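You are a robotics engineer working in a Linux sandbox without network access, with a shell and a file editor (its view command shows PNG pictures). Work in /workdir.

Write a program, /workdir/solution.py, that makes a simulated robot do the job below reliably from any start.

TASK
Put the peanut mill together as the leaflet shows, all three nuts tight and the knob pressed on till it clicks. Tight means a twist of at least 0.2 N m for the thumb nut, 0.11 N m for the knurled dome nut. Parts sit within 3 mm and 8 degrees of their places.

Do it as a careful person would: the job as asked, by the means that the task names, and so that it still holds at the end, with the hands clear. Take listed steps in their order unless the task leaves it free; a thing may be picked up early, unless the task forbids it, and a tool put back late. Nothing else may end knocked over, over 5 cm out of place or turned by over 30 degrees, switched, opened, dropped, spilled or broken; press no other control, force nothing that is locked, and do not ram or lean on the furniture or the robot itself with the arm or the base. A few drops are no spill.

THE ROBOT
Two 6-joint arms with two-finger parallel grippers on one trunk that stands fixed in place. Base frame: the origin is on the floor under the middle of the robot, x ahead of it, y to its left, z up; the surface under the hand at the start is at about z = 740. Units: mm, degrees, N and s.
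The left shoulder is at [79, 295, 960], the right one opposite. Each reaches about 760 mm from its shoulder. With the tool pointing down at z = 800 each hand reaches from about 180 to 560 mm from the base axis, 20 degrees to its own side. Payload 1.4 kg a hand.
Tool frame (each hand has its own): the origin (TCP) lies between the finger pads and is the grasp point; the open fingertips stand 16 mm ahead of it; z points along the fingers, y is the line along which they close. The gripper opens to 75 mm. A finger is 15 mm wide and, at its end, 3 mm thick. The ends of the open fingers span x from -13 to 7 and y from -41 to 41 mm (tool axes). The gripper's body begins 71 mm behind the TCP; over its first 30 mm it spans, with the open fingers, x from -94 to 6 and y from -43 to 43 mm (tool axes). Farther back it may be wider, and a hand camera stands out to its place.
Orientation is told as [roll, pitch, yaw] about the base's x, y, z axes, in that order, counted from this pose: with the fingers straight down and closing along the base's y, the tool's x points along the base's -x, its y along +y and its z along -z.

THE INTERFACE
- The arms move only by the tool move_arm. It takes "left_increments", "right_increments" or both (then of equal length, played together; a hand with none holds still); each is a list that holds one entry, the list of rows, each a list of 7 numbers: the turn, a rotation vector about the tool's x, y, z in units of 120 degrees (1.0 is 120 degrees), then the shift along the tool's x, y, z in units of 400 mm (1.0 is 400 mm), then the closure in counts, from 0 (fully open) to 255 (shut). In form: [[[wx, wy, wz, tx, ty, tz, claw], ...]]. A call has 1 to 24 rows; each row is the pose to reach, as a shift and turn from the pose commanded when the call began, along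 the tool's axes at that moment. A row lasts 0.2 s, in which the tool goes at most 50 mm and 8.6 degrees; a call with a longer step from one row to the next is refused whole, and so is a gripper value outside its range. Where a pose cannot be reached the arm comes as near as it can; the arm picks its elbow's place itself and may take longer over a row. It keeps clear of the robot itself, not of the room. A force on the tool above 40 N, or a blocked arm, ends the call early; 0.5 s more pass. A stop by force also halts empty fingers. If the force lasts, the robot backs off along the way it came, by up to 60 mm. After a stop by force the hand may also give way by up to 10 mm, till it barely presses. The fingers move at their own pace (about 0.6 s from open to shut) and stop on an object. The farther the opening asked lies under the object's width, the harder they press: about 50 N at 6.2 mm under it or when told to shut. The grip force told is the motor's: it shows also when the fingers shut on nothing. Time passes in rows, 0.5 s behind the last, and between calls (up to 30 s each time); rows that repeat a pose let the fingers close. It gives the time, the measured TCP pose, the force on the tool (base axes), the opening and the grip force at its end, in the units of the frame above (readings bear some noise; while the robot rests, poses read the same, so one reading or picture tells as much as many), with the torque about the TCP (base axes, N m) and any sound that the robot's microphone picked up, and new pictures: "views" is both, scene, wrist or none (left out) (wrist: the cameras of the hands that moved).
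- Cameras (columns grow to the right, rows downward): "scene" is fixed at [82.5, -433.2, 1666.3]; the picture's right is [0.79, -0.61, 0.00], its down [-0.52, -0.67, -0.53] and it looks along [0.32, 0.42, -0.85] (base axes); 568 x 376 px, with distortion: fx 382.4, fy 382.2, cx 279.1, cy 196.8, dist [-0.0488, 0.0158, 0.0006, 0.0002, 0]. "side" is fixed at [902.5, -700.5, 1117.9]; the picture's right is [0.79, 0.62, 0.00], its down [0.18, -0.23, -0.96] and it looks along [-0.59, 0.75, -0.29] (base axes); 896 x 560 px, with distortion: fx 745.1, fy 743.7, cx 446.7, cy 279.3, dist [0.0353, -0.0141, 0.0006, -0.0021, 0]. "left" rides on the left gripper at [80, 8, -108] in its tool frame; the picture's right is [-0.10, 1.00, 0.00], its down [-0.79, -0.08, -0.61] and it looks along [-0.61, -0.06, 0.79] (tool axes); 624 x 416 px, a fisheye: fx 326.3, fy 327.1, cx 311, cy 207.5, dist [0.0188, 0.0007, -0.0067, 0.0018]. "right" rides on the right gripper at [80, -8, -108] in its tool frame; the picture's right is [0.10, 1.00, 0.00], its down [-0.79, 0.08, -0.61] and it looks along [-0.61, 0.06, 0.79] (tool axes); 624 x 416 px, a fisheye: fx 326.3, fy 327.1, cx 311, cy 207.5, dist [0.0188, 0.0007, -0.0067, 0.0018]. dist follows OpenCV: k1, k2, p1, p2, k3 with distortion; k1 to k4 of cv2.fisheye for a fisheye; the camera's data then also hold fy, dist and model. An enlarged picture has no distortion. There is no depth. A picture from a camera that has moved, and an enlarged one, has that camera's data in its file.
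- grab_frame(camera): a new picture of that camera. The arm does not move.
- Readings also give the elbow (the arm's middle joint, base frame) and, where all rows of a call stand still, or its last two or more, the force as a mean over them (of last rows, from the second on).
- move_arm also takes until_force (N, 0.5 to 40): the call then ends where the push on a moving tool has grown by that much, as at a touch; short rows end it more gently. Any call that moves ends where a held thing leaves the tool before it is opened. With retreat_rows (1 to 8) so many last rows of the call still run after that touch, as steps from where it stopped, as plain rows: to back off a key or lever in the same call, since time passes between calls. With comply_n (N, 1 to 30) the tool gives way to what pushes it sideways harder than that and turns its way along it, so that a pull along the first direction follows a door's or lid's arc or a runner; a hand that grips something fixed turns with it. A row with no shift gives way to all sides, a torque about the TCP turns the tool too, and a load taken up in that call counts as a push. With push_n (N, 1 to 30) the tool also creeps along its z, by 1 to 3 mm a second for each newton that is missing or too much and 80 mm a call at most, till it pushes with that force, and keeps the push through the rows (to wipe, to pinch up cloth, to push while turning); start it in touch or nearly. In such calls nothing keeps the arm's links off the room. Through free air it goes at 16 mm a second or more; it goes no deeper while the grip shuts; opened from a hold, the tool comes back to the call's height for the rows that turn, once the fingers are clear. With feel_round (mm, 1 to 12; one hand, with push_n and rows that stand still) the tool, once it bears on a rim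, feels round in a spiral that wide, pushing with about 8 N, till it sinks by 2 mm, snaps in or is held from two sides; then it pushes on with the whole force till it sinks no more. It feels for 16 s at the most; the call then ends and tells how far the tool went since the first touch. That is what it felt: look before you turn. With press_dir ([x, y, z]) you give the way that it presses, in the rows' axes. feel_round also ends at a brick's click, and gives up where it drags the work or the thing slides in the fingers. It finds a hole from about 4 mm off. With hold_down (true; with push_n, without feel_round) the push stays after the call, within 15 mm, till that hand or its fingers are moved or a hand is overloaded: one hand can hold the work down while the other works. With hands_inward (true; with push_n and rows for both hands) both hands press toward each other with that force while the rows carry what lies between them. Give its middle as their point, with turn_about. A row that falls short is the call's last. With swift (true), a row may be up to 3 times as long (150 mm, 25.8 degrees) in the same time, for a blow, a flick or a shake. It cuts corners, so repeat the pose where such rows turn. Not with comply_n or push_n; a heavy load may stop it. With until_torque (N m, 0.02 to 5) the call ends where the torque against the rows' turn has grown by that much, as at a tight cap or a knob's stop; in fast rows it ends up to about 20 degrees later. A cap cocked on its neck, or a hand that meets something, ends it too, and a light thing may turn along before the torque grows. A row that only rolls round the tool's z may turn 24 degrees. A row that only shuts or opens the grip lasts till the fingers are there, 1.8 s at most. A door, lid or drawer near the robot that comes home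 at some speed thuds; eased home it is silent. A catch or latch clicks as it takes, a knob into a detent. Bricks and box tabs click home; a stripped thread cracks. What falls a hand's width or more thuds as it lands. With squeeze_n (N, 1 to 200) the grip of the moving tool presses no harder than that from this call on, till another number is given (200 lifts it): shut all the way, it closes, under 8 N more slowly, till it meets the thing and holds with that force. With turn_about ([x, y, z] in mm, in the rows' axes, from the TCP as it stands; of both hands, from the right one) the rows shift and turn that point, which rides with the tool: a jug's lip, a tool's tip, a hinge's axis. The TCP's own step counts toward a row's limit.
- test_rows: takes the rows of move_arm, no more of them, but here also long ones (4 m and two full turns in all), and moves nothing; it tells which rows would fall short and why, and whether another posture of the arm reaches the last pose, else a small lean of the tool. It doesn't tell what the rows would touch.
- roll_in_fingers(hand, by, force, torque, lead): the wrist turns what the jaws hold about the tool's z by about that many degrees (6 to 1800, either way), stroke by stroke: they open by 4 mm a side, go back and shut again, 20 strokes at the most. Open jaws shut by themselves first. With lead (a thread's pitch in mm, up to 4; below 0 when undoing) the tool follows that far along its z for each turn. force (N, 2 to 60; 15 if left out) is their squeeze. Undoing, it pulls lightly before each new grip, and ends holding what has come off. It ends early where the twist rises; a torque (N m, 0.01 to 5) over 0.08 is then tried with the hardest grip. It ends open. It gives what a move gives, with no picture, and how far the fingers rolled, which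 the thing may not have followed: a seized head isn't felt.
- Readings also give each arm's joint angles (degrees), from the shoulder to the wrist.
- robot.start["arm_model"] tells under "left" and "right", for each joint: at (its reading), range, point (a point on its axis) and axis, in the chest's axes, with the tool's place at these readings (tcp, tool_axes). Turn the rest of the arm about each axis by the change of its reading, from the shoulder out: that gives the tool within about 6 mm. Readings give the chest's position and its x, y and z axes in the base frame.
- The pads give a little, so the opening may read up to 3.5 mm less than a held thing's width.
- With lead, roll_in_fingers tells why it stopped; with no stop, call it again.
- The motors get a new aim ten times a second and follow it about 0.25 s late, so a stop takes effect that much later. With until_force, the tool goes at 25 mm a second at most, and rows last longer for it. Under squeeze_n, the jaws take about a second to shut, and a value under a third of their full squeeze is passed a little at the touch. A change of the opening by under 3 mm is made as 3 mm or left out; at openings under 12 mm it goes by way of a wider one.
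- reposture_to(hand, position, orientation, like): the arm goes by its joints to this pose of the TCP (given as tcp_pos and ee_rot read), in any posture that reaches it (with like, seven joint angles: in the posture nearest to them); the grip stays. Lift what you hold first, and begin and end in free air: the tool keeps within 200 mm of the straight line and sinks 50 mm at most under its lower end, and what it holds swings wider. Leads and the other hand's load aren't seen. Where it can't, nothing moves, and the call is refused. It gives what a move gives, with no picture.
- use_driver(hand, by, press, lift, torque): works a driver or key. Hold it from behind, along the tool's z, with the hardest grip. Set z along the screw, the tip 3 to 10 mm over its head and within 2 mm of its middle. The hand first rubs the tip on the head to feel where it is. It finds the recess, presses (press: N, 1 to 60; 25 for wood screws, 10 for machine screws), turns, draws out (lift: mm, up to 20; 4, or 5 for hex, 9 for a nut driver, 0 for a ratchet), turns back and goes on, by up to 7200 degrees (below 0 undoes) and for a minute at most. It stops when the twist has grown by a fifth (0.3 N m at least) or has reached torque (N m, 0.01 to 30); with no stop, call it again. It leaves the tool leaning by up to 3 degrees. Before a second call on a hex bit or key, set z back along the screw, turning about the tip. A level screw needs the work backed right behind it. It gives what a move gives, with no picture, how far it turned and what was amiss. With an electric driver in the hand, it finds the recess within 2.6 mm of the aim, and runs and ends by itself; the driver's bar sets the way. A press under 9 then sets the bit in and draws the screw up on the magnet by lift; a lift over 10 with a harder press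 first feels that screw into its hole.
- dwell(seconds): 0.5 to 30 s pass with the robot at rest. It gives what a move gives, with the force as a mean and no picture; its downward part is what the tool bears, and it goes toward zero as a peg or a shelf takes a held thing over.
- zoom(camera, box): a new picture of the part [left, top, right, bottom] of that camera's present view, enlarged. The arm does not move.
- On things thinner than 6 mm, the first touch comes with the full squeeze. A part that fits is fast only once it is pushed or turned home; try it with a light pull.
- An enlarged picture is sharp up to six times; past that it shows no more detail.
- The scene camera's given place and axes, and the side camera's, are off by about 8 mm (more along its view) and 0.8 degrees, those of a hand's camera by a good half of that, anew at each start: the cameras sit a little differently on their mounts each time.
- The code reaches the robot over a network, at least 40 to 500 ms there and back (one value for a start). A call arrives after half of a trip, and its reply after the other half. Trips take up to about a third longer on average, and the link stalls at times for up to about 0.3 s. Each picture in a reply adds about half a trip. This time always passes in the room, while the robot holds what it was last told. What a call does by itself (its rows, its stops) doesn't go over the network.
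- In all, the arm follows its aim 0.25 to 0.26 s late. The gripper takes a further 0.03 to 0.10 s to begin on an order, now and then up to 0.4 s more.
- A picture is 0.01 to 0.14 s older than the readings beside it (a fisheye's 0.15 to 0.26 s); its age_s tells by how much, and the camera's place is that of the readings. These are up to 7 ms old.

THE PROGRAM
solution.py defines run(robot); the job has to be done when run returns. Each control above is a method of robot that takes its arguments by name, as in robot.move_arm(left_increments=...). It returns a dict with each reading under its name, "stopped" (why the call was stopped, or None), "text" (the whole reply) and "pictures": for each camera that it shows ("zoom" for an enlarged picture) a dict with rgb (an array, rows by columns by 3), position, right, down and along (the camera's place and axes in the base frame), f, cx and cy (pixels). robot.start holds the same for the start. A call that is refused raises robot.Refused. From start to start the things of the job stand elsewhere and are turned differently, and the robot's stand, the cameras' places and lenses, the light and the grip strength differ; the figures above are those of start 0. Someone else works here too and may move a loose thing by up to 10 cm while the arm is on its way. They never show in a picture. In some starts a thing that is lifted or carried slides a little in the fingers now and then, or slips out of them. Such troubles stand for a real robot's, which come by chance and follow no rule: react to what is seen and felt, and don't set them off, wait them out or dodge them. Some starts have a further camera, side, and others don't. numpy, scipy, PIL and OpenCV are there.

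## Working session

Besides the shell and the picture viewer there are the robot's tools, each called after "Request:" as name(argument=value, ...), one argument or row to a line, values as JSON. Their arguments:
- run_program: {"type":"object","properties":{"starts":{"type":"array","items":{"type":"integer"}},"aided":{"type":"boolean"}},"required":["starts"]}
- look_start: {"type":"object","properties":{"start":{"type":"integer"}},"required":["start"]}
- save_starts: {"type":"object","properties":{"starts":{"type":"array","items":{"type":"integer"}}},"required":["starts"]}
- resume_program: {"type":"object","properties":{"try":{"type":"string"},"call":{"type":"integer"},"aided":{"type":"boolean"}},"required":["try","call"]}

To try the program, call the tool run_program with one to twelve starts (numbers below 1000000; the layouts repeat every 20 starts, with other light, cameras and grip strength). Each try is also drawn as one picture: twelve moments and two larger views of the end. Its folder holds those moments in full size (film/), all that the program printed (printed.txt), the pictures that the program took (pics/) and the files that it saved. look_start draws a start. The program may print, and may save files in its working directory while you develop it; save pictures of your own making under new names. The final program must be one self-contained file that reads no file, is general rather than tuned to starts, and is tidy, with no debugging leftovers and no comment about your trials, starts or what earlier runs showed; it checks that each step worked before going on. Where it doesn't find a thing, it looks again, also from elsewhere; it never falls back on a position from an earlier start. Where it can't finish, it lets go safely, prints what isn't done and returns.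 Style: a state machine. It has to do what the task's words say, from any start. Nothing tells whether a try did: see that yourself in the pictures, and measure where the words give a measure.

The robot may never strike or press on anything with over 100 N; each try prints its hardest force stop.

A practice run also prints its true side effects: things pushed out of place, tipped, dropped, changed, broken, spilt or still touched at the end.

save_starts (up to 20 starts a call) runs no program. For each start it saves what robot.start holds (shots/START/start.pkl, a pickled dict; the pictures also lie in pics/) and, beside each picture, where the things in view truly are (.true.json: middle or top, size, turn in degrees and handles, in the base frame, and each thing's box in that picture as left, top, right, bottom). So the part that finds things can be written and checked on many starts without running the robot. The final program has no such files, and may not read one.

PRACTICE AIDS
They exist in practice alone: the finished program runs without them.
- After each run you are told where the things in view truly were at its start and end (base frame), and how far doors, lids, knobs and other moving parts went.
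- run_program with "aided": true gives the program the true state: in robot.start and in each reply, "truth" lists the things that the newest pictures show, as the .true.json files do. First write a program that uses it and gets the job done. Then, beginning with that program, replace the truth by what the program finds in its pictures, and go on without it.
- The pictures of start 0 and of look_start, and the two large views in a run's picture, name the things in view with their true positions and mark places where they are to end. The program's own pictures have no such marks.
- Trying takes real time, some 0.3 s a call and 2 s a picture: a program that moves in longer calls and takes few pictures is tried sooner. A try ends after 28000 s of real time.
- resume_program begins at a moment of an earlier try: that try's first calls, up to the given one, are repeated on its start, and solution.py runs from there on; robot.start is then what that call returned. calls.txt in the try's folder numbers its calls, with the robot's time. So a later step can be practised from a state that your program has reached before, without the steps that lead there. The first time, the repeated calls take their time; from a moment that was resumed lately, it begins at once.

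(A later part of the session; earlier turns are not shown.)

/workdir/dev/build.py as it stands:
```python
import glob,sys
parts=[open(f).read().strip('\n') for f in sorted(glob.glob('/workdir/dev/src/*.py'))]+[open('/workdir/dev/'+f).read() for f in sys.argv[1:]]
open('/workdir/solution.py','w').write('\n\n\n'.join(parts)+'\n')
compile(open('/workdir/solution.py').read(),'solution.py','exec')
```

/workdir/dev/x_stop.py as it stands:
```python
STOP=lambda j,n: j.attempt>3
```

```bash
cd /workdir/dev; cat src/h_plan.py
```

```text
# ----------------------------------------------------------------------------
# Where the parts go, and how to hold them.
# ----------------------------------------------------------------------------


@dataclass
class Seat:
    """A part's place on its base. The lifts are heights over that place."""

    base: str
    z: float
    entry: float  # the lift at which a close fit begins
    rest: float = 0.0  # the lift at which the hand lets go
    clear: float = 0.0  # the lift that clears the shaft, if that is more than the entry
    x: float = 0.0
    keyed: bool = False  # whether it has to line up with the stand
    loose: float = 0.0  # the lift at which it stays till it is fastened
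    socket: "Seat" = None  # a second fit that begins farther down

    @property
    def hover(self):
        return max(self.entry, self.clear) + 14


SEATS = {
    "cup": Seat("stand", 10.5, 3.3),
    "deck": Seat("stand", 70, 46, keyed=True),
    "ring": Seat("deck", 10, 10, rest=1.5),
    "shaft": Seat("deck", 0, 10, clear=30),
    "auger": Seat("shaft", 28, 93),
    "seal": Seat("ring", 10, 10, rest=3, clear=101),
    "hopper": Seat("stand", 94, 22, clear=97, keyed=True),
    "left nut": Seat("stand", 99.5, 16.5, rest=8, x=POST_X, loose=8),
    "right nut": Seat("stand", 99.5, 16.5, rest=8, x=-POST_X, loose=8),
    "lid": Seat("shaft", 69, 52, socket=Seat("hopper", 45, 5.6)),
    "spacer": Seat("shaft", 93, 28, rest=3),
    "crank": Seat("shaft", 98, 23),
    "dome": Seat("shaft", 111.2, 9.8, rest=6.3, loose=6),
    "knob": Seat("crank", 5, 17.6, rest=4, x=PIN_X, loose=1.5),
}
DROOP = 3 * DEG  # of the crank, on its loose hexagon
REVERSIBLE = ("ring", "auger", "seal", "spacer")


@dataclass
class Hold:
    """The fingers close on a part at `height` on its axis, with the point `pad` (tool x and z)."""

    width: float
    height: float
    pad: tuple
    x: float = 0.0
    squeeze: float = 200.0
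    inside: bool = False
    shut: float = 0.0
    roll: float = 0.0  # degrees by which that axis is laid over about the part's x axis
    spins: range = range(0, 360, 15)

    @property
    def point(self):
        return np.array([self.x, 0, self.height])

    def tool(self, spin, tilt):
        """The tool's pose in the part's frame."""
        R = rx(self.roll * DEG) @ tool_axes(spin, tilt)
        return pose(R, self.point - R @ [self.pad[0], 0, self.pad[1]])

    @property
    def narrowest(self):
        return min(self.shut or self.width, self.width)

    def opening(self, spare):
        return self.width - spare if self.inside else min(self.width + spare, FULL_OPENING)


HOLDS = {
    "post": Hold(16.4, 46, (-2, 3)),
    "pin": Hold(8, 12.5, (0.5, 8)),
    "cup": Hold(52, 38, (-2, 3), squeeze=20),
    "deck": Hold(34, 17.8, (2, 12), inside=True, shut=60),
    "ring": Hold(40, 16.5, (1.5, 11)),
    "shaft": Hold(8, 80, (-2, 3)),
    "auger": Hold(20, 19.5, (-2, 9)),
    "seal": Hold(54.3, 2, (4, 12.5), shut=35),
    "hopper": Hold(60.2, 40, (-2, 3)),
    "nut": Hold(27, 10.5, (1, 10.5)),
    "lid": Hold(22, 19.5, (1, 10.5)),
    "spacer": Hold(20, 3, (3, 12)),
    "crank": Hold(21.8, 9, (1.5, 11)),
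    "dome": Hold(24.4, 8.5, (1.5, 11.5)),
    "knob": Hold(27.3, 26, (0, 7)),
}
ALONG = range(0, 360, 180)
OTHER_HOLDS = {
    "deck": [Hold(55.6, 12, (1, 10), spins=ALONG)],
    "shaft": [Hold(8, 55, (2, 11))],
    "hopper": [Hold(60.2, 28, (0, 7))],
    "lid": [Hold(60, 9, (2, 11))],
    "crank": [Hold(5, 2.5, (1, 11), x=30, roll=roll, spins=ALONG) for roll in (90, -90)] + [Hold(12, 4, (2, 12), x=30, spins=ALONG)],
}


def design_pose(scene, thing):
    """Where a fitted part is if all parts under it sit just as they should. Only the crank droops, and the knob with it."""
    if thing is scene.stand:
        return thing.T
    seat = SEATS[thing.name]
    base = scene.things[seat.base].T if thing.kind == "knob" else design_pose(scene, scene.things[seat.base])
    R = upright(inv(base) @ thing.T)[:3, :3] @ ry(DROOP * (thing.kind == "crank"))
    return base @ pose(R, [seat.x, 0, seat.z + thing.lift])


def seat_pose(scene, thing, lift=0.0, spin=0.0):
    """A part's pose over its seat: upright, and in line with the spot where the next fit begins."""
    seat = SEATS[thing.name]
    if seat.socket and lift < seat.entry / 2:
        seat = seat.socket
    mouth = apply(scene.things[seat.base].T, [seat.x, 0, seat.z + seat.entry])
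    return pose(rz(heading(scene.stand.T[:, 0]) + spin), mouth + UP * (lift - seat.entry))


def backed(T, distance, hold=None):
    """A tool pose, drawn back from what it holds."""
    return shifted(T, distance * (0.6 * UP if hold and hold.inside else -T[:3, 2]))


def comfort(arm, *poses):
    """From 0 at the joints' limits to 1 well inside them; below 0 out of reach."""
    return min(min(arm.slack(T) for T in poses) / (35 * DEG), 1.0)


@dataclass
class Grasp:
    score: float
    arm: Arm
    hold: Hold
    tool: np.ndarray  # in the part's frame
    opening: float
    spin: float = 0.0  # of the part on its seat
    rest: float = 0.0
    stopover: np.ndarray = None  # the pose in which to set the part down if it cannot go to its seat at once


def pick_room(scene, arm, hold, goal, obstacles):
    """The best opening with which to reach round a part, and the gap that is left."""
    shut = scene.clearance(arm, goal, obstacles, hold.narrowest - 0.15 * (hold.width - hold.narrowest))

    def least(spare):
        gaps = [scene.clearance(arm, backed(goal, d, hold), obstacles, hold.opening(spare)) - d / 15 for d in (0, 12, 25, 45)]
        return min(*gaps, shut, spare / 4)

    return max((round(least(spare), 1), hold.opening(spare)) for spare in (16, 10, 6)) if shut > 0.4 else (shut, 0.0)


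def fits_round(thing, hold, tool):
    fingers = carried(tool, gripper_balls(round(hold.width + 3)))
    return hold.inside or (thing.shape.distance(fingers[:, :3]) - fingers[:, 3]).min() > 0.3


def pick_options(scene, thing, T, hold, steepest):
    """All ways to take a part at pose T, with the tool at most `steepest` degrees off the hold's axis, best first."""
    tilts = range(30, 56, 5) if hold.inside else [*range(-165, 20, 15), *range(20, 51, 5), *range(60, 181, 10)]
    obstacles, options = scene.bodies(thing) + scene.furniture, []
    for arm, tilt, spin in product(scene.arms, [t for t in tilts if abs(t) <= steepest], hold.spins):
        goal = T @ hold.tool(spin * DEG, tilt * DEG)
        if goal[2, 2] < -0.5 and (ease := comfort(arm, goal)) > 0:
            ease = min(ease, comfort(arm, backed(goal, 45, hold), shifted(goal, 30 * UP)))
            if ease > 0:
                across = max(-arm.side * goal[1, 3] - 50, 0)
                awkward = abs(tilt - 35) / 25 + 0.5 * abs(arm.joints_for(goal)[5]) + abs(goal[2, 1]) + across / 30
                options.append((3 * ease - awkward, arm, goal))
    for score, arm, goal in best_first(options):
        for rise in (0, 2, 3.5) if fits_round(thing, hold, inv(T) @ goal) else ():
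            least, opening = pick_room(scene, arm, hold, shifted(goal, rise * UP), obstacles)
            if least > 0.4:
                yield Grasp(score + least - rise, arm, hold, inv(T) @ shifted(goal, rise * UP), opening)
                break


def plan_seating(scene, thing, grasp):
    """Fills in the best way to bring a part that is held so to its seat. Returns whether there is one."""
    arm, hold, seat = grasp.arm, grasp.hold, SEATS[thing.name]
    obstacles, options = scene.bodies(thing) + scene.furniture, []
    for spin in np.arange(0, 360, 180 if seat.keyed else 15) * DEG:
        top, bottom = (seat_pose(scene, thing, lift, spin) @ grasp.tool for lift in (seat.hover + 10, seat.rest))
        if (ease := comfort(arm, top)) > 0.15 and (ease := min(ease, comfort(arm, bottom, backed(bottom, 45, hold)))) > 0.15:
            options.append((4 * ease - abs(arm.joints_for(top)[5]), spin, bottom))
    for (score, spin, bottom), drop in product(best_first(options)[:5], np.arange(0, max(seat.entry - seat.rest - 45, 1), 8)):
        if scene.clearance(arm, shifted(bottom, UP * (drop + 3)), obstacles, hold.opening(10)) > 1.5 + 5 * (drop > 0):
            grasp.score, grasp.spin, grasp.rest = grasp.score + score - drop / 10, spin, seat.rest + drop
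            return True
    return False


def direct_grasps(scene, thing, T):
    """Grasps that take a part from pose T to its seat."""
    holds = [hold for hold in (HOLDS[thing.kind], *OTHER_HOLDS.get(thing.kind, ())) if not hold.roll]
    for hold in holds:
        found = False
        for grasp in pick_options(scene, thing, T, hold, 100):
            if plan_seating(scene, thing, grasp):
                found = True
                yield grasp
        if found:
            return


def free_spots(scene, arm, thing):
    """The three best level places with room round them that an arm reaches well."""
    rims, spots = np.vstack([apply(T, shape.rim) for shape, T in scene.bodies(thing)]), []
    for point in shift_grid((100, 400, 0), 25) + scene.between_boards - [20, 0, 0]:
        edge = min(BOARD.flat_distance(apply(inv(board.T), point)) for board in scene.boards)
        point[2] += 9 * (edge < 0)
        over = (rims - point)[rims[:, 2] > point[2] + 2]
        space = min(abs(edge) + 15, (norm(over[:, :2], axis=1) - over[:, 2] / 2).min())
        spots.append((min(space - thing.shape.radius, 55) - abs(norm((point - arm.shoulder)[:2]) - 390) / 5, point))
    return [point for _, point in best_first(spots)[:3]]


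def stopovers(scene, thing, grasp, spots, lean):
    """Poses at a lean, best first, in which a part that is held so can be let go just over the table."""
    arm, obstacles, options = grasp.arm, scene.bodies(thing) + scene.furniture, []
    for spin in np.array([0, np.pi]) - heading(grasp.tool[:, 1]) if thing.shape.round else [0.0]:
        T = resting(thing.shape, rx(lean * DEG) @ rz(spin), np.zeros(3), 1.0)
        fingers = carried(T @ grasp.tool, gripper_balls(round(grasp.hold.opening(8))))
        drop = max(1.2 - (fingers[:, 2] - fingers[:, 3]).min(), 0)
        for spot, yaw in product(spots, np.arange(0, 360, 15) * DEG) if drop < 3 else ():
            place = pose(rz(yaw), spot + drop * UP) @ T
            goal = place @ grasp.tool
            if (ease := comfort(arm, goal, backed(goal, 45, grasp.hold), shifted(goal, 35 * UP))) > 0.1:
                options.append((4 * ease - 0.5 * abs(arm.joints_for(goal)[5]) - drop, place))
    for _, place in best_first(options):
        if scene.clearance(arm, place @ grasp.tool, obstacles, grasp.hold.opening(8), loaded=False) > 0.8:
            yield place


def resting_place(scene, thing, grasp):
    """A pose in which to put a held part back on the table."""
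    spots = free_spots(scene, grasp.arm, thing)
    for lean in (95, 75, 55) if thing.kind == "shaft" else (0, 25, -25, 45, -45, 90, -90, 180):
        for place in stopovers(scene, thing, grasp, spots, lean):
            return place
    raise Trouble(f"there is no room to set the {thing.name} down")


def plan_stopover(scene, thing):
    """A grasp that sets a part down so that it falls upright, or failing that, lays it on its side."""
    spots = {arm: free_spots(scene, arm, thing) for arm in scene.arms}
    grasps = best_first((grasp.score, grasp) for hold in (HOLDS[thing.kind], *OTHER_HOLDS.get(thing.kind, ()))
                        for grasp in pick_options(scene, thing, thing.T, hold, 180))
    leans = [0, 25, -25, 45, -45] + [90, -90, 97] * int(thing.shape.round or thing.T[2, 2] < -0.5)
    for lean, (_, grasp) in product(leans, grasps):
        for place in islice(stopovers(scene, thing, grasp, spots[grasp.arm], lean), 8):
            if abs(lean) < 50 or not thing.shape.round or any(direct_grasps(scene, thing, place)):
                grasp.stopover = place
                return grasp
    raise Trouble(f"no hand can take the {thing.name}")


def plan_grasp(scene, thing, attempt=0):
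    """The best grasp that takes a part from where it lies to its seat, or else a step toward it.

    Each further attempt gets another one.
    """
    flipped = thing.T @ about(thing.shape.middle, rx(np.pi))
    poses = [T for T in (thing.T, flipped) if T[2, 2] > -0.3] if thing.kind in REVERSIBLE else [thing.T]
    plans = [(grasp.score, grasp, T) for T in poses for grasp in islice(direct_grasps(scene, thing, T), 30)]
    if not plans:
        return plan_stopover(scene, thing)
    _, grasp, thing.T = ranked(plans, 4 * attempt)
    return grasp
```

```bash
cd /workdir/dev; sed -i 's/socket: "Seat" = None  # a second fit/socket: object = None  # the Seat of a second fit/' src/h_plan.py; python3 build.py x_common.py x_stop.py x_log.py; (python3 mock.py 20 > /tmp/m20.txt 2>&1 &); python3 mock.py 33 > /tmp/m33.txt 2>&1; sleep 20; tail -n 15 /tmp/m20.txt /tmp/m33.txt | cut -c1-200
```

```text
==> /tmp/m20.txt <==
The mill is assembled.
calls 1193 cpu 86 MB 175
mock 20 sim 2004 pics 243 cpu 88

==> /tmp/m33.txt <==
The mill is assembled.
calls 1234 cpu 88 MB 173
mock 33 sim 2074 pics 247 cpu 90
```

```bash
cd /workdir/dev; cat src/g_look.py src/i_find.py
```

```text
# ----------------------------------------------------------------------------
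# Looking with the hand cameras, and calibrating them and the arms.
# ----------------------------------------------------------------------------

PLAY = 0.2 * DEG, 1.1  # how far a calibrated tool may be from where it is reckoned


def view_pose(arm, target, distance, zenith, yaw, aside=20 * DEG):
    """The tool pose whose camera sees a target `aside` from the direction of the fingers."""
    R = tool_axes(yaw, zenith - aside)
    return pose(R, target - distance * tool_axes(yaw, zenith)[:, 2] - R @ arm.mount[:3, 3])


def look_from(scene, arm, target, yaw, zenith=68 * DEG, distance=270.0):
    """Brings a camera as near as it can get to the given line of sight on a target."""
    obstacles, options = scene.obstacles(arm), []
    for turn, dip, farther in product(range(-75, 76, 15), (0, -10, 10, -20, 20, -32, 30, -42), (0, -30, 30, -60, 60, 100, 160)):
        options.append((-(turn / 25) ** 2 - (dip / 15) ** 2 - (farther / 50) ** 2, distance + farther, zenith + dip * DEG, yaw + turn * DEG))
    for margin, (_, *sight) in product((30, 14), best_first(options)):
        T = view_pose(arm, target, *sight)
        if arm.slack(T) > 5 * DEG and scene.clearance(arm, T, obstacles, FULL_OPENING) > margin:
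            scene.travel(arm, T)
            if arm.opening < FULL_OPENING - 3:
                arm.jaws(FULL_OPENING)
            return
    raise Trouble(f"the {arm.name} camera finds no place to look from")


def snap(scene, arm, centre=None, radius=0.0, play=PLAY):
    """A hand camera's view: all of it, or a ball in it enlarged."""
    scene.come_to_rest(arm)
    if centre is None:
        picture = scene.robot.grab_frame(camera=arm.name)["pictures"][arm.name]
    else:
        local = apply(inv(arm.T @ arm.mount), centre)
        size = np.array(arm.lens["rgb"].shape[1::-1])
        half = np.clip(arm.lens["f"] * np.arctan(radius / norm(local)), size[0] / 12, size[1] / 2 - 1)
        middle = np.clip(lens_pixels(arm.lens, local), half, size - half)
        box = np.r_[middle - half, middle + half].round().astype(int).tolist()
        picture = scene.robot.zoom(camera=arm.name, box=box)["pictures"]["zoom"]
    arm.read = camera_pose(picture) @ inv(arm.told_mount)
    view = View(picture, Frame(arm.T, *play), arm.mount)
    other = scene.other(arm)
    view.hands = [(gripper_shape(round(arm.opening)), view.frame), (gripper_shape(round(other.opening)), Frame(other.T))]
    return view


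def fit(views, placed, reaches, others=()):
    """Fits (shape, frame) pairs to pictures, looking ever less far for their edges. Returns the last matches."""
    for reach in reaches:
        bodies = [(shape, frame.T) for shape, frame in placed] + list(others)
        outlines = [(view, frame, *view.outline(shape, frame.T, bodies)) for view in views for shape, frame in placed]
        matches = [Match(*outline, reach) for outline in outlines if len(outline[2]) > 7]
        seen = {frame for match in matches for frame in match.frame.chain()}
        hidden = {frame: inv(frame.parent.T) @ frame.T for _, frame in placed if frame.parent and frame not in seen}
        if matches:
            adjust(matches, reach * np.array([0.4, 0.3, 0.22, 0.16]))
        for frame, offset in hidden.items():
            frame.T = rigid(frame.parent.T @ offset)
    return matches


def agreement(matches, frame=None):
    """The share of a frame's edge points that the pictures confirm, from 0 to 1."""
    trust = [m.residuals(0.3)[3] for m in matches if frame in (None, m.frame)]
    return float(np.concatenate(trust).mean() / 0.87) if trust else 0.0


def refined(views, shape, T, reaches, others=()):
    """Fits a single shape. Returns its agreement and its pose."""
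    frame = Frame(T, 4 * DEG, 4.0, pivot=apply(T, shape.middle))
    return agreement(fit(views, [(shape, frame)], reaches, others)), frame.T


def slid(views, shape, T, reach, others=()):
    """The pose that matches best among those that differ from T by a shift, and in the phase of a coil."""
    return search(views, shape, [T @ pose(rz(phase)) for phase in shape.phases], reach, 0.55 * shape.pitch, others)[0][1]


def nudged(shape, T, size, hinge=None):
    """A pose, and the ones next to it in which the shape's ends have moved by `size` mm. It may lean only about a given hinge."""
    steps, axes = np.array([0, -size, size]), np.eye(3)[:2] if hinge is None else [hinge @ T[:3, :3]]
    leans = np.array(list(product(steps / shape.radius, repeat=len(axes)))) @ axes
    return [T @ about(shape.middle, rot(lean) @ rz(spin)) for spin, lean in product([0] if shape.round else steps / shape.radius, leans)]


def hunt(views, shape, T, reach, size, others=(), hinge=None):
    """Like `refined`, but it also tries poses that lie too far off for a fit to find."""
    found = T
    for step in np.geomspace(size, 2, int(np.log(size / 2) / 0.65) + 2):
        grain = np.clip(step / 4, 0.6, 3) * min(shape.pitch, 1)
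        found = search(views, shape, nudged(shape, found, step, hinge), reach, grain, others)[0][1]
        reach = np.minimum(reach, step / 2)
    near, far = (refined(views, shape, start, (1.8, 1), others) for start in (T, found))
    usual, rival = (search(views, shape, [result[1]], 0.5, 0.5, others)[0][0] for result in (near, far))
    return far if rival > 1.06 * usual and far[0] > near[0] else near


def calibrate_camera(scene, arm):
    """Finds the camera's place on the gripper from the edges of the fingers."""
    tool, camera = Frame(np.eye(4)), Frame(arm.told_mount, 0.3 * DEG, 8.0)
    tips = lens_pixels(arm.lens, apply(inv(arm.told_mount), [0, 0, 0]))
    box = np.r_[tips - [150, 85], tips + [150, 85]].round().astype(int).tolist()
    shots = []
    for opening in (20, 48, FULL_OPENING):
        arm.jaws(opening)
        picture = scene.robot.zoom(camera=arm.name, box=box)["pictures"]["zoom"]
        shots.append((View(picture, camera), *finger_edges(arm.opening)))
    patches = [Patch(view, np.zeros(3), 125, 0.7) for view, _, _ in shots]
    across = shift_grid((12, 12, 0), 0.6) @ camera.T[:3, :3].T
    depths = np.outer(np.arange(-24, 25, 2), camera.T[:3, 2])
    scores = np.array([sum(patch.scores(points + depth, tangents, across) for patch, (_, points, tangents) in zip(patches, shots))
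                       for depth in depths])
    row, column = np.unravel_index(scores.argmax(), scores.shape)
    camera.T = shifted(camera.T, -depths[row] - across[column])
    for reach in (3, 2, 1.2, 0.8):
        matches = [Match(view, tool, points, tangents, reach, weight=3) for view, points, tangents in shots]
        adjust(matches, reach * np.array([0.4, 0.3, 0.2]))
    if agreement(matches) < 0.7:
        raise Trouble(f"the {arm.name} camera does not show its fingers clearly")
    arm.mount = camera.T


class Sighting:
    """Where one camera saw the stand, and how surely."""

    def __init__(self, arm, view, stand, reach):
        start = search([view], stand.shape, [stand.T], (reach, reach, 0), 2.5)[0][1]
        frame = Frame(start, 4 * DEG, 12.0, pivot=apply(start, [0, 0, 20]))
        matches = fit([view], [(stand.shape, frame)], (10, 6, 3, 1.5))
        self.arm, self.q, self.seen = arm, arm.q, inv(view.frame.T) @ frame.T
        self.agreement = agreement(matches)
        spread = 4 * np.linalg.inv(information(matches, frame.T[:3, 3]) + 1e-6 * np.eye(6))
        self.weights = np.linalg.cholesky(np.linalg.inv(spread + np.diag(np.repeat([0.08 * DEG, 0.5], 3) ** 2))).T

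    def stand_pose(self, errors=None):
        return self.arm.pose_at(self.q, errors) @ self.seen


def calibrate_arms(arms, sightings):
    """Sets the arms' errors so that all sightings show one stand, flat on the table. Returns its pose."""
    first = sightings[0].stand_pose()

    def unpack(x):
        stand = pose(rz(heading(first[:, 0]) + x[0] * DEG), [first[0, 3] + x[1], first[1, 3] + x[2], TABLE])
        return stand, {arm: arm.prior + ERROR_SIGMA * part for arm, part in zip(arms, x[3:].reshape(2, -1))}

    def misses(x):
        stand, errors = unpack(x)
        seen = [s.stand_pose(errors[s.arm]) for s in sightings]
        return np.concatenate([x[3:]] + [s.weights @ np.r_[rotvec(T[:3, :3] @ stand[:3, :3].T), (T - stand)[:3, 3]]
                                         for s, T in zip(sightings, seen)])

    result = least_squares(misses, np.zeros(3 + 2 * len(ERROR_SIGMA)), max_nfev=8)
    stand, errors = unpack(least_squares(misses, result.x, loss="soft_l1", f_scale=2.0, max_nfev=8).x)
    for arm in arms:
        arm.errors = errors[arm]
    return stand
# ----------------------------------------------------------------------------
# Finding things.
# ----------------------------------------------------------------------------

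# The leans, in degrees about their x axes, at which things may come to rest.
LEANS = {
    "cup": (0, 90, 13, 180), "deck": (0, 180, 90), "ring": (0, 22, 90), "shaft": (0, 95), "auger": (0, 90, 25),
    "seal": (0, 14), "hopper": (0, 17, -17, 87, 180), "nut": (0, 38, 20, 55, 90, 130, 155, 180),
    "lid": (0, 19, 143, 180), "spacer": (0, 28, 90), "crank": (0, 72, -72, 90, -90, 35, -35, 180),
    "dome": (0, 28, 60, 90, 150, 180), "knob": (0, 82, 20, 180),
}
# Directions to look from at one attempt after the other: degrees off the shoulder's line and off the vertical.
VIEWPOINTS = (0, 45), (14, 38), (-14, 52), (22, 55), (-22, 35)
# The agreement that proves a thing found is less where edges show poorly, and more where they lie close together.
SURE = {"deck": 0.73, "auger": 0.86, "dome": 0.88}
# Their outlines are much the same at any lean, so a rough match tells little.
SHINY = ("nut", "dome")
# Lightness, redness and blueness against those of the boards, and their spreads.
BOARD_TINT = (5.12, 0.24, -0.38)
TINTS = {
    "stand": (-0.46, 0.69, 0.24, 0.3, 0.15, 0.12), "cup": (-0.25, 0.0, 0.06, 0.15, 0.05, 0.07),
    "deck": (-0.14, -0.07, 0.17, 0.2, 0.05, 0.08), "ring": (-0.8, -0.03, 0.14, 0.3, 0.07, 0.12),
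    "shaft": (-0.7, -0.02, 0.1, 0.28, 0.06, 0.1), "auger": (0.05, -0.14, 0.23, 0.27, 0.06, 0.08),
    "seal": (-0.35, -0.44, 0.65, 0.2, 0.12, 0.12), "hopper": (-0.75, 0.63, 0.11, 0.22, 0.15, 0.09),
    "nut": (-0.68, 0.14, -0.52, 0.3, 0.09, 0.2), "lid": (0.31, -0.19, 0.3, 0.22, 0.05, 0.06),
    "spacer": (-0.41, -0.59, -0.14, 0.22, 0.16, 0.08), "crank": (-0.85, -0.06, 0.22, 0.26, 0.07, 0.11),
    "dome": (-0.38, -0.01, 0.1, 0.28, 0.08, 0.11), "knob": (-0.54, 0.16, -0.16, 0.28, 0.06, 0.08),
}


def grain_of(shape):
    return max(shape.radius / 28, 1.1)


def attitudes(kind, lean):
    """Rotations that cover all headings at one lean."""
    shape, slant = SHAPES[kind], abs(np.sin(lean))
    span = np.pi if kind in ("stand", "deck", "hopper") and slant < 0.01 else 2 * np.pi
    count = 1 + int(span * shape.radius * (slant if shape.round else 1) / (3.2 * grain_of(shape)))
    return [rz(span * k / count) @ rx(lean) @ rz(spin) for k, spin in product(range(count), shape.phases[::2])]


def mask_hands(view):
    """Marks the hand in a picture as blind, which is cheaper than tracing rays past it."""
    balls = carried(inv(view.mount), gripper_balls(round(FULL_OPENING))[:-13])
    for pixel, ball in zip(view.pixels(balls[:, :3]), balls):
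        cv2.circle(view.blind, pixel.round().astype(int), int((ball[3] + 2.5) * view.f / norm(ball[:3])), 1, -1)
    view.hands = []
    return view


def tints(view, points):
    """Lightness, redness and blueness at points, and whether the picture shows them."""
    pixels = view.project(points)
    return view.sample(pixels) @ np.array([[1 / 3, 1, 0], [1 / 3, -1, -1], [1 / 3, 0, 1]]), view.shows(pixels)


def commonness(colours, seen):
    """How densely the colours that are seen crowd round each of them."""
    cell = np.array([0.08, 0.025, 0.03])
    bins = tuple(np.clip(colours / cell + [24, 40, 40], 0, [39, 79, 79]).astype(int).transpose(2, 0, 1))
    counts = np.zeros((40, 80, 80), np.float32)
    np.add.at(counts, bins, seen)
    return ndimage.gaussian_filter(counts, 1.0)[bins] / (seen.sum() + 1) / cell.prod()


class Chart:
    """The colours on a part of the table, as several pictures show them."""

    CELL = 2.0
    HEIGHTS = {"shaft": 27, "cup": 36}  # at which tall things show their colours best

    def __init__(self, views, boards, centre, reach):
        self.views, self.whites = views, []
        self.points = (shift_grid((*reach, 0), self.CELL) + [*centre[:2], TABLE]).reshape(2 * int(reach[1] / self.CELL) + 1, -1, 3)
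        wood = np.array([apply(board.T, shift_grid((100, 130, 0), 8) + 9 * UP) for board in boards])
        for view in views:
            white, shown = tints(view, wood) if boards else (None, np.zeros(1))
            self.whites.append(np.median(white[shown], axis=0) if shown.sum() > 100 else BOARD_TINT)

    def candidates(self, kind):
        """The places whose colour speaks most for a kind of thing: (likeness, point)."""
        mean, spread = np.reshape(TINTS[kind], (2, 3))
        points, total, weight = self.points + self.HEIGHTS.get(kind, 16) * UP, 0.0, 0.25
        for view, white in zip(self.views, self.whites):
            colours, seen = tints(view, points)
            trust = seen * (300 / norm(points - view.T[:3, 3], axis=-1)) ** 2
            own = np.exp(-0.5 * np.sum(((colours - white - mean) / spread) ** 2, -1)) / (15.7 * spread.prod())
            total, weight = total + trust * own / (own + 4 * commonness(colours - white, seen) + 0.3), weight + trust
        blur = np.prod((SHAPES[kind].high - SHAPES[kind].low)[:2]) ** 0.5 / 3.2 / self.CELL
        likeness = ndimage.gaussian_filter(total / weight, blur, mode="constant")
        peaks = likeness == ndimage.maximum_filter(likeness, int(4 * blur) + 3)
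        peaks &= np.pad(np.ones(np.subtract(peaks.shape, 8), bool), 4)
        return best_first(zip(likeness[peaks], points[peaks]))


def recognise(views, kind, point, lean, grain):
    """Rough matches for a kind of thing near a point, best first: (score, pose)."""
    shape = SHAPES[kind]
    poses = [resting(shape, R, point) for R in attitudes(kind, lean * DEG)]
    reach = 14 + 0.3 * np.ptp(apply(poses[0], shape.creases[0])[:, :2], axis=0).max()
    return search(views, shape, poses, (reach, reach, 12), grain, down=True)


def swivelled(shape, T, size):
    """A pose, and the ones next to it in which the shape's ends have moved sideways by up to `size` mm."""
    return [about(apply(T, shape.middle), rz(way / shape.radius)) @ T for way in np.linspace(-size, size, 5)]


def sharpened(views, shape, T, neighbours):
    """A rough match, improved step by step: (score, pose)."""
    for size in np.geomspace(3.2 * grain_of(shape), 1.8, 2 + (shape.radius > 35)):
        score, T = search(views, shape, neighbours(shape, T, size), size, np.clip(size / 4, 0.7, 1.5))[0]
    return score, T


def glance(scene, arm, target, turn, zenith, distance, radius=None):
    """Goes to look at a target, `turn` degrees off the line from the shoulder and `zenith` degrees off the vertical."""
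    target = np.array(target, float)
    look_from(scene, arm, target, heading(target - arm.shoulder) + turn * DEG, zenith * DEG, distance)
    return snap(scene, arm, target, radius, play=()) if radius else mask_hands(snap(scene, arm, play=()))


def stand_near(view, point, reach):
    """The best match for the stand within reach of a point: (score, pose)."""
    shape = SHAPES["stand"]
    poses = [pose(R, [point[0], point[1], TABLE]) for R in attitudes("stand", 0)]
    rough = search([view], shape, poses, (reach, reach, 0), 4.0, down=True)[:3]
    return best_first(search([view], shape, swivelled(shape, T, 9), (16, 16, 0), 1.8)[0] for _, T in rough)[0]


def spot_stand(view):
    """The best match for the stand in a picture of the table: (score, pose)."""
    chart = Chart([view], [], WORKPLACE, (260, 300))
    return best_first([stand_near(view, point, 60) for _, point in chart.candidates("stand")[:5]])[0]


def sight_stand(scene, arm, sightings, attempt):
    """Finds the stand, looks at it from all round, and calibrates the arms with each new sighting."""
    if not sightings:
        score, T = spot_stand(glance(scene, arm, WORKPLACE, *VIEWPOINTS[attempt % len(VIEWPOINTS)], 400))
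        if score < 0.15:
            raise Trouble("the stand is not to be seen")
        scene.stand.T = T
    for turn, zenith, distance in (0, 45, 330), (35, 45, 300), (20, 60, 280), (-20, 60, 280), (-35, 45, 300), (0, 32, 300):
        doubt = 45 if any(s.arm is arm for s in sightings) else 90
        view = glance(scene, arm, apply(scene.stand.T, 35 * UP), turn, zenith, distance, 90 + doubt)
        sighting = Sighting(arm, view, scene.stand, doubt)
        if sighting.agreement > 0.7:
            sightings.append(sighting)
            scene.stand.T = calibrate_arms(scene.arms, sightings)
        elif not sightings:
            raise Trouble("what looked like the stand is not it")
    if sum(s.arm is arm and gap(s.stand_pose(), scene.stand.T)[0] < 6 for s in sightings) < 5:
        raise Trouble(f"the {arm.name} camera's views of the stand do not agree")


def find_board(views, board, side):
    poses = [pose(rz(yaw * DEG), WORKPLACE + [0, 300 * side, 0]) for yaw in range(-135, -44, 3)]
    frame = Frame(search(views, board.shape, poses, (160, 160, 0), 4.0, down=True)[0][1], np.array([0, 0, 4]) * DEG, [8, 8, 0])
    if agreement(fit(views, [(board.shape, frame)], (6, 3, 2))) < 0.42:
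        raise Trouble(f"the {board.name} is not to be seen")
    board.T = frame.T


def survey(scene, arm, attempt):
    """Charts an arm's half of the table, from other places and farther out at each attempt."""
    board, (turn, zenith) = scene.things[arm.name + " board"], VIEWPOINTS[attempt % len(VIEWPOINTS)]
    views = [glance(scene, arm, WORKPLACE + [-70, y * arm.side, 0], turn, zenith - 12, 340) for y in (170, 300, 430)]
    find_board(views, board, arm.side)
    wide = 1 + 0.5 * min(attempt, 2)
    for x, y in (-1, 1), (1, 1), (1, -1), (-1, -1):
        target = board.T[:3, 3] + [80 * x, 100 * y * arm.side * wide, 0]
        views.append(glance(scene, arm, target, -turn - 20 * y * arm.side, 38 + 5 * x, 320))
    return Chart(views, [board], board.T[:3, 3] + [10, 0, 0], (195 + 50 * (wide - 1), 230 * wide))


def suspects(scene, chart, thing):
    """The free places on a chart where a thing may be, the likeliest first."""
    def free(point):
        spots = [(shape, apply(inv(T), point)) for shape, T in scene.bodies(*scene.boards)]
        return all(shape.distance(spot) > 1 and norm(spot - shape.middle) > 14 for shape, spot in spots)

    peaks = [(likeness, point) for likeness, point in chart.candidates(thing.kind)[:40] if free(point)]
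    return [point for likeness, point in peaks if likeness > 0.4 * peaks[0][0]]


def grounded(scene, shape, T):
    """A measured pose, set level if it nearly is, and onto the table or board if it nearly rests there."""
    if abs(T[2, 2]) > np.cos(2.5 * DEG):
        T = about(apply(T, shape.middle), turn_onto(T[:3, 2], UP * T[2, 2] + 1e-6)) @ T
    points = apply(T, shape.rim)
    height = room(np.c_[points, np.zeros(len(points))], [(board.shape, board.T) for board in scene.boards if board.T is not None])
    return shifted(T, -height * UP) if height < 3 else T


def measure(views, kind, point, others):
    """The pose of a thing near a point that fits enlarged pictures best: (agreement, pose)."""
    shape, reckoned, results = SHAPES[kind], [view.frame.T for view in views], []
    roughs = [recognise(views, kind, point, lean, max(shape.radius / 30, 0.6)) for lean in LEANS[kind]]
    usual, *rivals = [match for matches in roughs for match in matches[:2]]
    outsiders = [match for matches in roughs for match in matches[2:]] if kind in SHINY else []
    for rank, (_, rough) in enumerate([usual] + best_first(rivals)[:7] + outsiders):
        for neighbours in (swivelled, nudged) if rank < 8 else (swivelled,):
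            for view, place in zip(views, reckoned):
                view.frame.__init__(place, *PLAY)
            score, T = refined(views, shape, sharpened(views, shape, rough, neighbours)[1], (2.5, 1.5, 1), others)
            edges = sum(len(view.outline(shape, T)[0]) for view in views)
            results.append((edges * (score - 0.6) if score > 0.6 else score - 1, score, T))
        _, score, T = best_first(results)[0]
        if rank > 1 and score > 0.9 or rank > 6 and score < 0.73:
            break
    return score, T


def inspect(scene, arm, thing, point, attempt=0):
    """Measures a thing near a point from two sides. Returns whether it is there."""
    turn, zenith = VIEWPOINTS[attempt % len(VIEWPOINTS)]
    first = 32 * np.sign(wrap(heading(arm.T[:, 1]) - np.pi / 2 - heading(point - arm.shoulder)) + 1e-6)
    views = [glance(scene, arm, point, turn + aside, zenith, 320, 1.3 * thing.shape.radius + 28) for aside in (first, -first)]
    others = scene.bodies(thing, *scene.boards)
    score, T = measure(views, thing.kind, point, others)
    taken = any(np.mean(shape.distance(apply(inv(place) @ T, thing.shape.rim)) < 2) > 0.4 for shape, place in others)
    thing.T = grounded(scene, thing.shape, T) if score > (0.95 if taken else SURE.get(thing.kind, 0.83)) else None
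    return thing.T is not None


def find_things(scene, arm, things, attempt):
    """Looks for things on an arm's half of the table."""
    scene.park()
    chart = survey(scene, arm, attempt)
    for thing in things:
        for point in suspects(scene, chart, thing)[:5]:
            if inspect(scene, arm, thing, point, attempt):
                break


def locate_stand(scene, arm, moved=False):
    """Checks where the stand is, with all that is on it, and looks round for it if it has moved."""
    stand, mill = scene.stand, scene.mill
    for tried, (turn, zenith) in enumerate(VIEWPOINTS):
        view = glance(scene, arm, apply(stand.T, 40 * UP), turn - 10 * arm.side, zenith + 8, 400, 240 if moved else 150)
        if moved:
            T = stand_near(view, stand_near(view, stand.middle, 130)[1][:3, 3], 20)[1]
            T = T if T[:, 0] @ stand.T[:, 0] > 0 else T @ pose(rz(np.pi))
        else:
            T = search([view], stand.shape, [stand.T], (15, 15, 0), 2.0, scene.bodies(stand))[0][1]
        view.frame.__init__(view.frame.T, *PLAY)
        base = Frame(T, np.array([0, 0, 4]) * DEG, [8, 8, 0])
        placed = [(thing.shape, Frame(T @ inv(stand.T) @ thing.T, parent=base)) for thing in mill]
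        if agreement(fit([view], placed, (6, 3, 1.5), scene.bodies(*mill)), placed[0][1]) > (0.83 - 0.03 * tried if moved else 0.78):
            for thing, (_, frame) in zip(mill, placed):
                thing.T = frame.T
            return
        moved = True
    raise Trouble("the stand is not where it was")
```

```bash
cd /workdir/dev; cat t23.py; cat x_log.py; cat x_common.py
```

```text
from lib import *
kinds=sys.argv[1].split(',') if len(sys.argv)>1 else list(LEANS)
ims=[]
for k in kinds:
  for f in sorted(glob.glob(f'/workdir/runs/02[2-9]_start*/*measure_{k}.pkl')):
    D=load_dump(f); t0=time.time()
    th=D['things']; others=[(SHAPES[n if n in SHAPES else n.split()[-1]],T) for n,T in th.items() if T is not None and 'board' not in n and norm(T[:2,3]-D['point'][:2])>12]
    c=[t for t in D['truth'].values() if NAMES.get(t['name'])==k]; t=min(c,key=lambda t:norm(t['centre']-D['point']))
    if norm((t['centre']-D['point'])[:2])>35 and len(sys.argv)<3: continue
    s,T=measure(D['views'],k,D['point'],others); m=apply(T,SHAPES[k].middle)
    real=norm((t['centre']-D['point'])[:2])<35
    if len(sys.argv)>2: print(f"{s:.2f}{'' if real else 'F'}"+(f"({angle_between(T[:3,2],UP)/DEG:.0f}/{t['tilt']:.0f})" if real and abs(angle_between(T[:3,2],UP)/DEG-t['tilt'])>3 else ''),end=' '); tt=time.time()-t0; continue
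    print(f[14:30],k,'real' if real else 'FALSE',f"was {D['result'][0]:.2f} now {s:.2f}",(m-t['centre']).round(),f"lean {angle_between(T[:3,2],UP)/DEG:.0f}/{t['tilt']:.0f} {time.time()-t0:.1f}s",flush=True)
  print(k,round(tt,1) if len(sys.argv)>2 else '')
import zlib
_run=run; STOP=globals().get('STOP'); SAVE=globals().get('SAVE',0)
def tr(t): return brief(TAP.truth.get(t.name))
def att(T): return f"lean {angle_between(T[:3,2],UP)/DEG:.0f} yaw {heading(T[:,0])/DEG:.0f}"
def pack(v):
    p=dict(v.picture); p['rgb']=cv2.imencode('.jpg',p['rgb'],[1,95])[1]
    return dict(pic=p,T=v.frame.T,mount=v.mount,masked=not v.hands,hands=[([k for k in range(80) if k in OPEN and gripper_shape(k) is h][0],f.T) for h,f in v.hands])
OPEN=set()
@after(globals(),'snap')
def _(r,sc,*a,**k): OPEN.update(round(x.opening) for x in sc.arms); r.T0=r.frame.T.copy()
def dump(name,views,**k):
    V=[dict(pack(v),T=v.T0) for v in views]
    pickle.dump(dict(views=V,truth=TAP.truth,things={n:t.T for n,t in JOB.scene.things.items()},**k),open(f'{TAP.n:04d}_{name}.pkl','wb'))
def save():
    sc=JOB.scene; g=JOB.grasp
    pickle.dump(dict(n=TAP.n,truth=TAP.truth,things={n:{k:v for k,v in vars(t).items() if k!='shape'} for n,t in sc.things.items()},
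      arms=[{k:(v.name if isinstance(v,Thing) else vars(v) if isinstance(v,Hold) else v) for k,v in vars(a).items() if k not in('robot','reply','lens')} for a in sc.arms],lens=[{**a.lens,'rgb':None} for a in sc.arms],
      job=(JOB.calibrated,JOB.positioned,JOB.aligned),grasp=g and {**vars(g),'arm':g.arm.name,'hold':vars(g.hold)}),open(f'state_{TAP.n}.pkl','wb'))
for _s in State:
    if _s.name in('DONE','CHOOSE'): continue
    def _w(self,f=getattr(Job,_s.name.lower()),n=_s.name):
        if STOP and STOP(self,n): raise SystemExit
        note('==',n,self.part and self.part.name,'t',round(TAP.time),'cpu',round(time.process_time())); save()
        try: return f(self)
        except self.troubles as e: note('TROUBLE',e); print(TAP.n,end=' '); raise
    setattr(Job,_s.name.lower(),_w)
@after(globals(),'survey')
def _(r,sc,a,*x): dump('survey_'+a.name,r.views)
@after(globals(),'measure')
def _(r,views,kind,point,others):
    m=apply(r[1],SHAPES[kind].middle); c=[t for t in TAP.truth.values() if NAMES.get(t['name'])==kind]; t=min(c,key=lambda t:norm(t['centre']-m),default=None)
    note('measure',kind,round(r[0],2),m.round(),att(r[1]),'|',brief(t)); dump('measure_'+kind,views,kind=kind,point=point,result=r)
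@after(globals(),'plan_grasp')
def _(g,sc,t,*x): note('plan',t.name,g.arm.name,'score',round(g.score,1),'open',g.opening,'tilt',round(angle_between(g.tool[:3,2],-UP)/DEG),'q',(g.arm.joints_for(t.T@g.tool)/DEG).round(),'rest',g.rest,'' if g.stopover is None else 'STOPOVER '+att(g.stopover))
@after(globals(),'locate_stand')
def _(r,sc,*a,**k): note('stand',round(agreement(TAP.matches),2),sc.stand.T[:2,3],att(sc.stand.T),'|',tr(sc.stand))
@after(Sighting,'__init__')
def _(r,s,*a): note('sighting',round(s.agreement,2),s.stand_pose()[:3,3])
@after(globals(),'grip_on')
def _(r,a,h,n,*x):
    if not x: note('grip',n,a.opening)
@after(Job,'fasten')
def _(r,j): t=[p for p in j.parts if p.done][-1]; note('DONE',t.name,tr(t))
def load(robot,run,n):
    S=pickle.load(open(f'/workdir/runs/{run}/state_{n}.pkl','rb')); TAP.n=n; TAP.truth={**S['truth'],**TAP.truth}
    TAP.start={**robot.start,'pictures':{h:{**l,'rgb':np.zeros((416,624,3),np.uint8)} for h,l in zip(('left','right'),S['lens'])}}
    job=Job(TAP); sc=job.scene; job.calibrated,job.positioned,job.aligned=S['job']
    for name,d in S['things'].items(): vars(sc.things[name]).update(d)
    for a,d in zip(sc.arms,S['arms']): vars(a).update(d); a.held=a.held and sc.things[a.held]; a.hold=a.hold and Hold(**a.hold)
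    if g:=S['grasp']: job.grasp=Grasp(**{**g,'arm':sc.arms[g['arm']=='right'],'hold':Hold(**g['hold'])})
    if sc.boards[1].T is not None: sc.charted()
    if MOCK: robot.adopt(sc,S['truth'])
    return job
def run(robot):
    global JOB
    try:
        Tap(robot); R=globals().get('RESUME',{}).get(START); JOB=load(robot,*R) if R else Job(TAP); JOB.run()
    except SystemExit: pass
    except Exception: print(''.join(traceback.format_exc().splitlines(True)[-7:]))
    import resource; print('calls',TAP.n,'cpu',round(time.process_time()),'MB',resource.getrusage(0).ru_maxrss//1024)
if MOCK:
    ERROR_MEAN[:]=0; STIFFNESS*=3
    def _near(kind,p): return min([t['T'] for t in TAP.r.things if t['kind']==kind],key=lambda T:norm(T[:3,3]-p))
    def calibrate_camera(*a): pass
    def calibrate_arms(arms,S): return _near('stand',0)
    def stand_near(v,p,r): return 0.5,_near('stand',0)
    def information(*a): return np.eye(6)
    def find_board(v,b,s): b.T=_near(b.name,0)
    def suspects(sc,c,t): return [apply(_near(t.kind,[500,300*(1 if 'left' in t.name else -1),740]),t.shape.middle)]
    def measure(v,kind,p,*a): return 0.9,_near(kind,p)
    def search(views,shape,poses,*a,**k):
        T=poses[len(poses)//2]; return [(1,_near('crank',0) if shape is SHAPES['crank'] and len(poses)>50 else T)]
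import os,pickle,time,sys,traceback
cv2.setNumThreads(1); MOCK=globals().get('MOCK')
np.set_printoptions(precision=2,suppress=True,linewidth=190,legacy='1.25')
START=int(os.getcwd().split('start')[-1].split('_')[0]) if 'start' in os.getcwd() else -1
NAMES={'mill stand':'stand','catch cup':'cup','mill deck':'deck','burr ring':'ring','burr shaft':'shaft','feed auger':'auger','seal ring':'seal','mill hopper':'hopper','hopper lid':'lid','crank spacer':'spacer','mill crank':'crank','thumb nut':'nut','knurled dome nut':'dome','crank knob':'knob','burr board':'left board','crank board':'right board'}
class Tap:
    """wraps robot: counts calls, keeps truth"""
    def __init__(s,robot):
        global TAP; TAP=s
        s.r=robot; s.start=robot.start; s.Refused=robot.Refused; s.n=0; s.truth={}; s.time=0; s.log=open('calls.log','w'); s.out=open('notes.log','w'); s.data=[]; s.take(robot.start)
    def take(s,r):
        s.time=r.get('time_s',s.time)
        for t in r.get('truth') or []:
            n=NAMES.get(t['name'],t['name'])
            if n=='board': n='left board' if 'burr' in t['name'] else 'right board'
            if n=='nut': n='left nut' if t['centre'][1]>s.mid(r) else 'right nut'
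            s.truth[n]=t
    def mid(s,r):
        for t in list(r['truth'])+list(s.truth.values()):
            if t['name']=='mill stand': return t['centre'][1]
        return 0
    def __getattr__(s,k):
        def f(**kw):
            r=getattr(s.r,k)(**kw); s.n+=1; s.take(r)
            extra=[l for l in r['text'].split('\n') if not l.startswith(('left_','right_','chest','time_s','left joints','right joints','stops so far'))]
            h='left' if 'left_increments' in kw or kw.get('hand')=='left' else 'right'
            if k not in('zoom','grab_frame','test_rows'):
                who=[f.name for f in traceback.extract_stack()[:-1] if f.name not in('play','glide','logged','f')][-3:]
                print(s.n,r.get('time_s'),h[0],'>'.join(who),*[len(b[0]) if 'incr' in a else f'{a}={b}' for a,b in kw.items()],r[h+'_tcp_pos'],r[h+'_ee_rot'],'F',r[h+'_contact_force'],'M',r[h+'_moment'],r[h+'_opening'],r[h+'_grasp_force'],r['stopped'] or '',' / '.join(extra),file=s.log,flush=True)
                if any(extra): note('TEXT',r['stopped'],extra)
            if 'fall short' in r['text']: note('TEST',r['text'][:150])
            s.extra=extra
            return r
        return f
def note(*a):
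    for f in(TAP.out,TAP.log): print('#',TAP.n,*a,file=f,flush=True)
def true_pose(t):
    sh=SHAPES[NAMES[t['name']]]; R=rz(t['yaw']*DEG); c=np.array(t['centre'])-R@sh.middle; c[2]=t['foot_top_z'][0]; return pose(R,c)
def brief(t): return f"{t['centre']} yaw {t['yaw']} tilt {t['tilt']} z {t['foot_top_z']}".replace('.0','') if t else ''
def overlay(name,matches):
    ims=[]
    for v in {id(m.view):m.view for m in matches}.values():
        im=(255*(v.rgb/255)**0.75).astype(np.uint8)
        for m in matches:
            if m.view is v:
                W,_,_,tr=m.residuals(0.3)
                for u,t in zip(v.project(W),tr): cv2.circle(im,(int(u[0]*16),int(u[1]*16)),12,(0,255,255) if t>0.4 else (255,0,255),-1,cv2.LINE_AA,4)
        ims.append(cv2.copyMakeBorder(im[::-1,::-1],0,max(0,624-im.shape[0]),0,0,0)[:624])
    if ims: cv2.imwrite(name+'.jpg',np.hstack(ims)[...,::-1])
def after(owner,name):
    def deco(g):
        f=owner[name] if isinstance(owner,dict) else getattr(owner,name)
        def logged(*a,**k):
            r=f(*a,**k); g(r,*a,**k); return r
        owner.__setitem__(name,logged) if isinstance(owner,dict) else setattr(owner,name,logged)
    return deco
@after(Arm,'play')
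def _(r,a,*x,**k): TAP.data.append((TAP.n,a.name,a.command,a.read))
@after(globals(),'fit')
def _(r,*x,**k): TAP.matches=r
@after(globals(),'close_look')
def _(r,sc,a,t): overlay(f'{TAP.n:04d}_pre_{t.kind}',TAP.matches); note('close',t.name,round(agreement(TAP.matches),2),t.middle,brief(TAP.truth.get(t.name)))
@after(Gauge,'__init__')
def _(r,g,sc,arms,*x,**k):
    if not g.arm.held or k: gnote(g)
@after(Gauge,'find_held')
def _(r,g): gnote(g)
def inote(i,w):
    a=i.arm; print('#',TAP.n,w,'aim',round(i.aim,1),'at',((a.T@a.grip-seat_pose(i.scene,i.thing,i.aim))[:3,3]+i.aim*UP).round(1),'trim',a.trim[3:].round(1),(a.trim[:3]/DEG).round(1),file=TAP.log)
@after(Insertion,'step')
def _(r,i,*x,**k): inote(i,'step')
@after(Insertion,'feel')
def _(r,i): inote(i,'feel'); note('feel',r,round(i.lift,1))
def gnote(g):
    sc=g.scene; a=g.arm; overlay(f'{TAP.n:04d}_{a.held.kind if a.held else "look"}',TAP.matches); out=[]
    if a.held:
        T=a.T@a.grip; out=['rel',(T-seat_pose(sc,a.held))[:3,3],'lean',T[:2,2]/DEG,'yaw',round(wrap(heading(T[:,0])-heading(sc.stand.T[:,0]),np.pi)/DEG,1),brief(TAP.truth.get(a.held.name))]
    note('gauge',' '.join(f'{t.kind[:3]}{v:.2f}'.replace('0.','.') for t,v in g.agreement.items() if v),'bias',(a.T-inv(a.bias)@a.T)[:3,3].round(1),round(norm(rotvec(a.bias[:3,:3]))/DEG,1),*out)
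@after(globals(),'seated')
def _(r,sc,a,t,*x): overlay(f'{TAP.n:04d}_seated_{t.kind}',TAP.matches); note('seated',t.name,r,round(agreement(TAP.matches),2),(t.T-seat_pose(sc,t))[:3,3],t.T[:2,2]/DEG,brief(TAP.truth.get(t.name)))
def add_boards(sc,truth):
    for n,p,o in(('left board','seal',[-62,-85,0]),('right board','spacer',[-20,-105,0])):
        if n not in sc.things: t=truth[p]; R=rz(t['yaw']*DEG); sc.things[n]=Thing(n,n); sc.things[n].T=pose(R,np.r_[t['centre'][:2],740]-R@o)
if MOCK:
    def adjust(*a): pass
    def agreement(m,f=None): return 0.9
```

```bash
cd /workdir/dev; (timeout 500 python3 t23.py nut all > /tmp/nut.txt 2>&1 &); timeout 500 python3 t23.py dome all | cut -c1-1500; cat /tmp/nut.txt | cut -c1-1500
```

```text
(no output)
```

```bash
cd /workdir/dev; ls /workdir/runs/02[2-9]_start*/*measure_dome.pkl | wc -l; ls /workdir/runs/02[2-9]_start*/*measure_nut.pkl | wc -l; sed -i "s#glob.glob(f'/workdir/runs/02\[2-9\]_start\*/#glob.glob(f'/workdir/runs/{os.environ.get(\"R\",\"02[2-9]_start*\")}/#" t23.py; sed -i '1s/$/\nimport os/' t23.py; (R='024_start8[07]' timeout 200 python3 -u t23.py nut > /tmp/nut.txt 2>&1 &); R='024_start8[27]' timeout 200 python3 -u t23.py dome; cat /tmp/nut.txt
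```

```text
51
57
024_start82/0190 dome real was 0.82 now 0.98 [-10.  -2.  -0.] lean 28/28 14.0s
024_start82/1390 dome real was 0.83 now 0.90 [-10.  -6.  -2.] lean 28/28 14.6s
024_start82/1418 dome real was 0.81 now 0.81 [-13.  -1.   0.] lean 157/180 19.2s
024_start82/1446 dome real was 0.98 now 0.98 [-9. -4. -0.] lean 179/180 11.8s
024_start82/1474 dome real was 0.97 now 0.97 [-10.  -2.  -1.] lean 88/87 11.8s
024_start82/1511 dome real was 0.96 now 0.96 [-10.  -3.  -0.] lean 88/87 3.9s
024_start82/1547 dome real was 0.97 now 0.97 [-11.  -4.  -0.] lean 87/87 5.2s
024_start87/0206 dome real was 0.97 now 0.97 [17.  2.  0.] lean 36/36 5.0s
dome 
024_start80/0090 nut real was 0.98 now 0.98 [-13.   3.   1.] lean 0/0 17.2s
024_start80/0174 nut real was 0.93 now 0.92 [-12.   1.  -0.] lean 49/48 18.3s
024_start87/0091 nut real was 0.97 now 0.98 [11.  5.  0.] lean 0/0 14.1s
024_start87/0180 nut real was 0.98 now 0.99 [16.  2.  4.] lean 38/39 21.0s
nut 
```

```bash
cd /workdir/dev; python3 build.py x_common.py x_stop.py x_log.py
```

```text
(no output)
```

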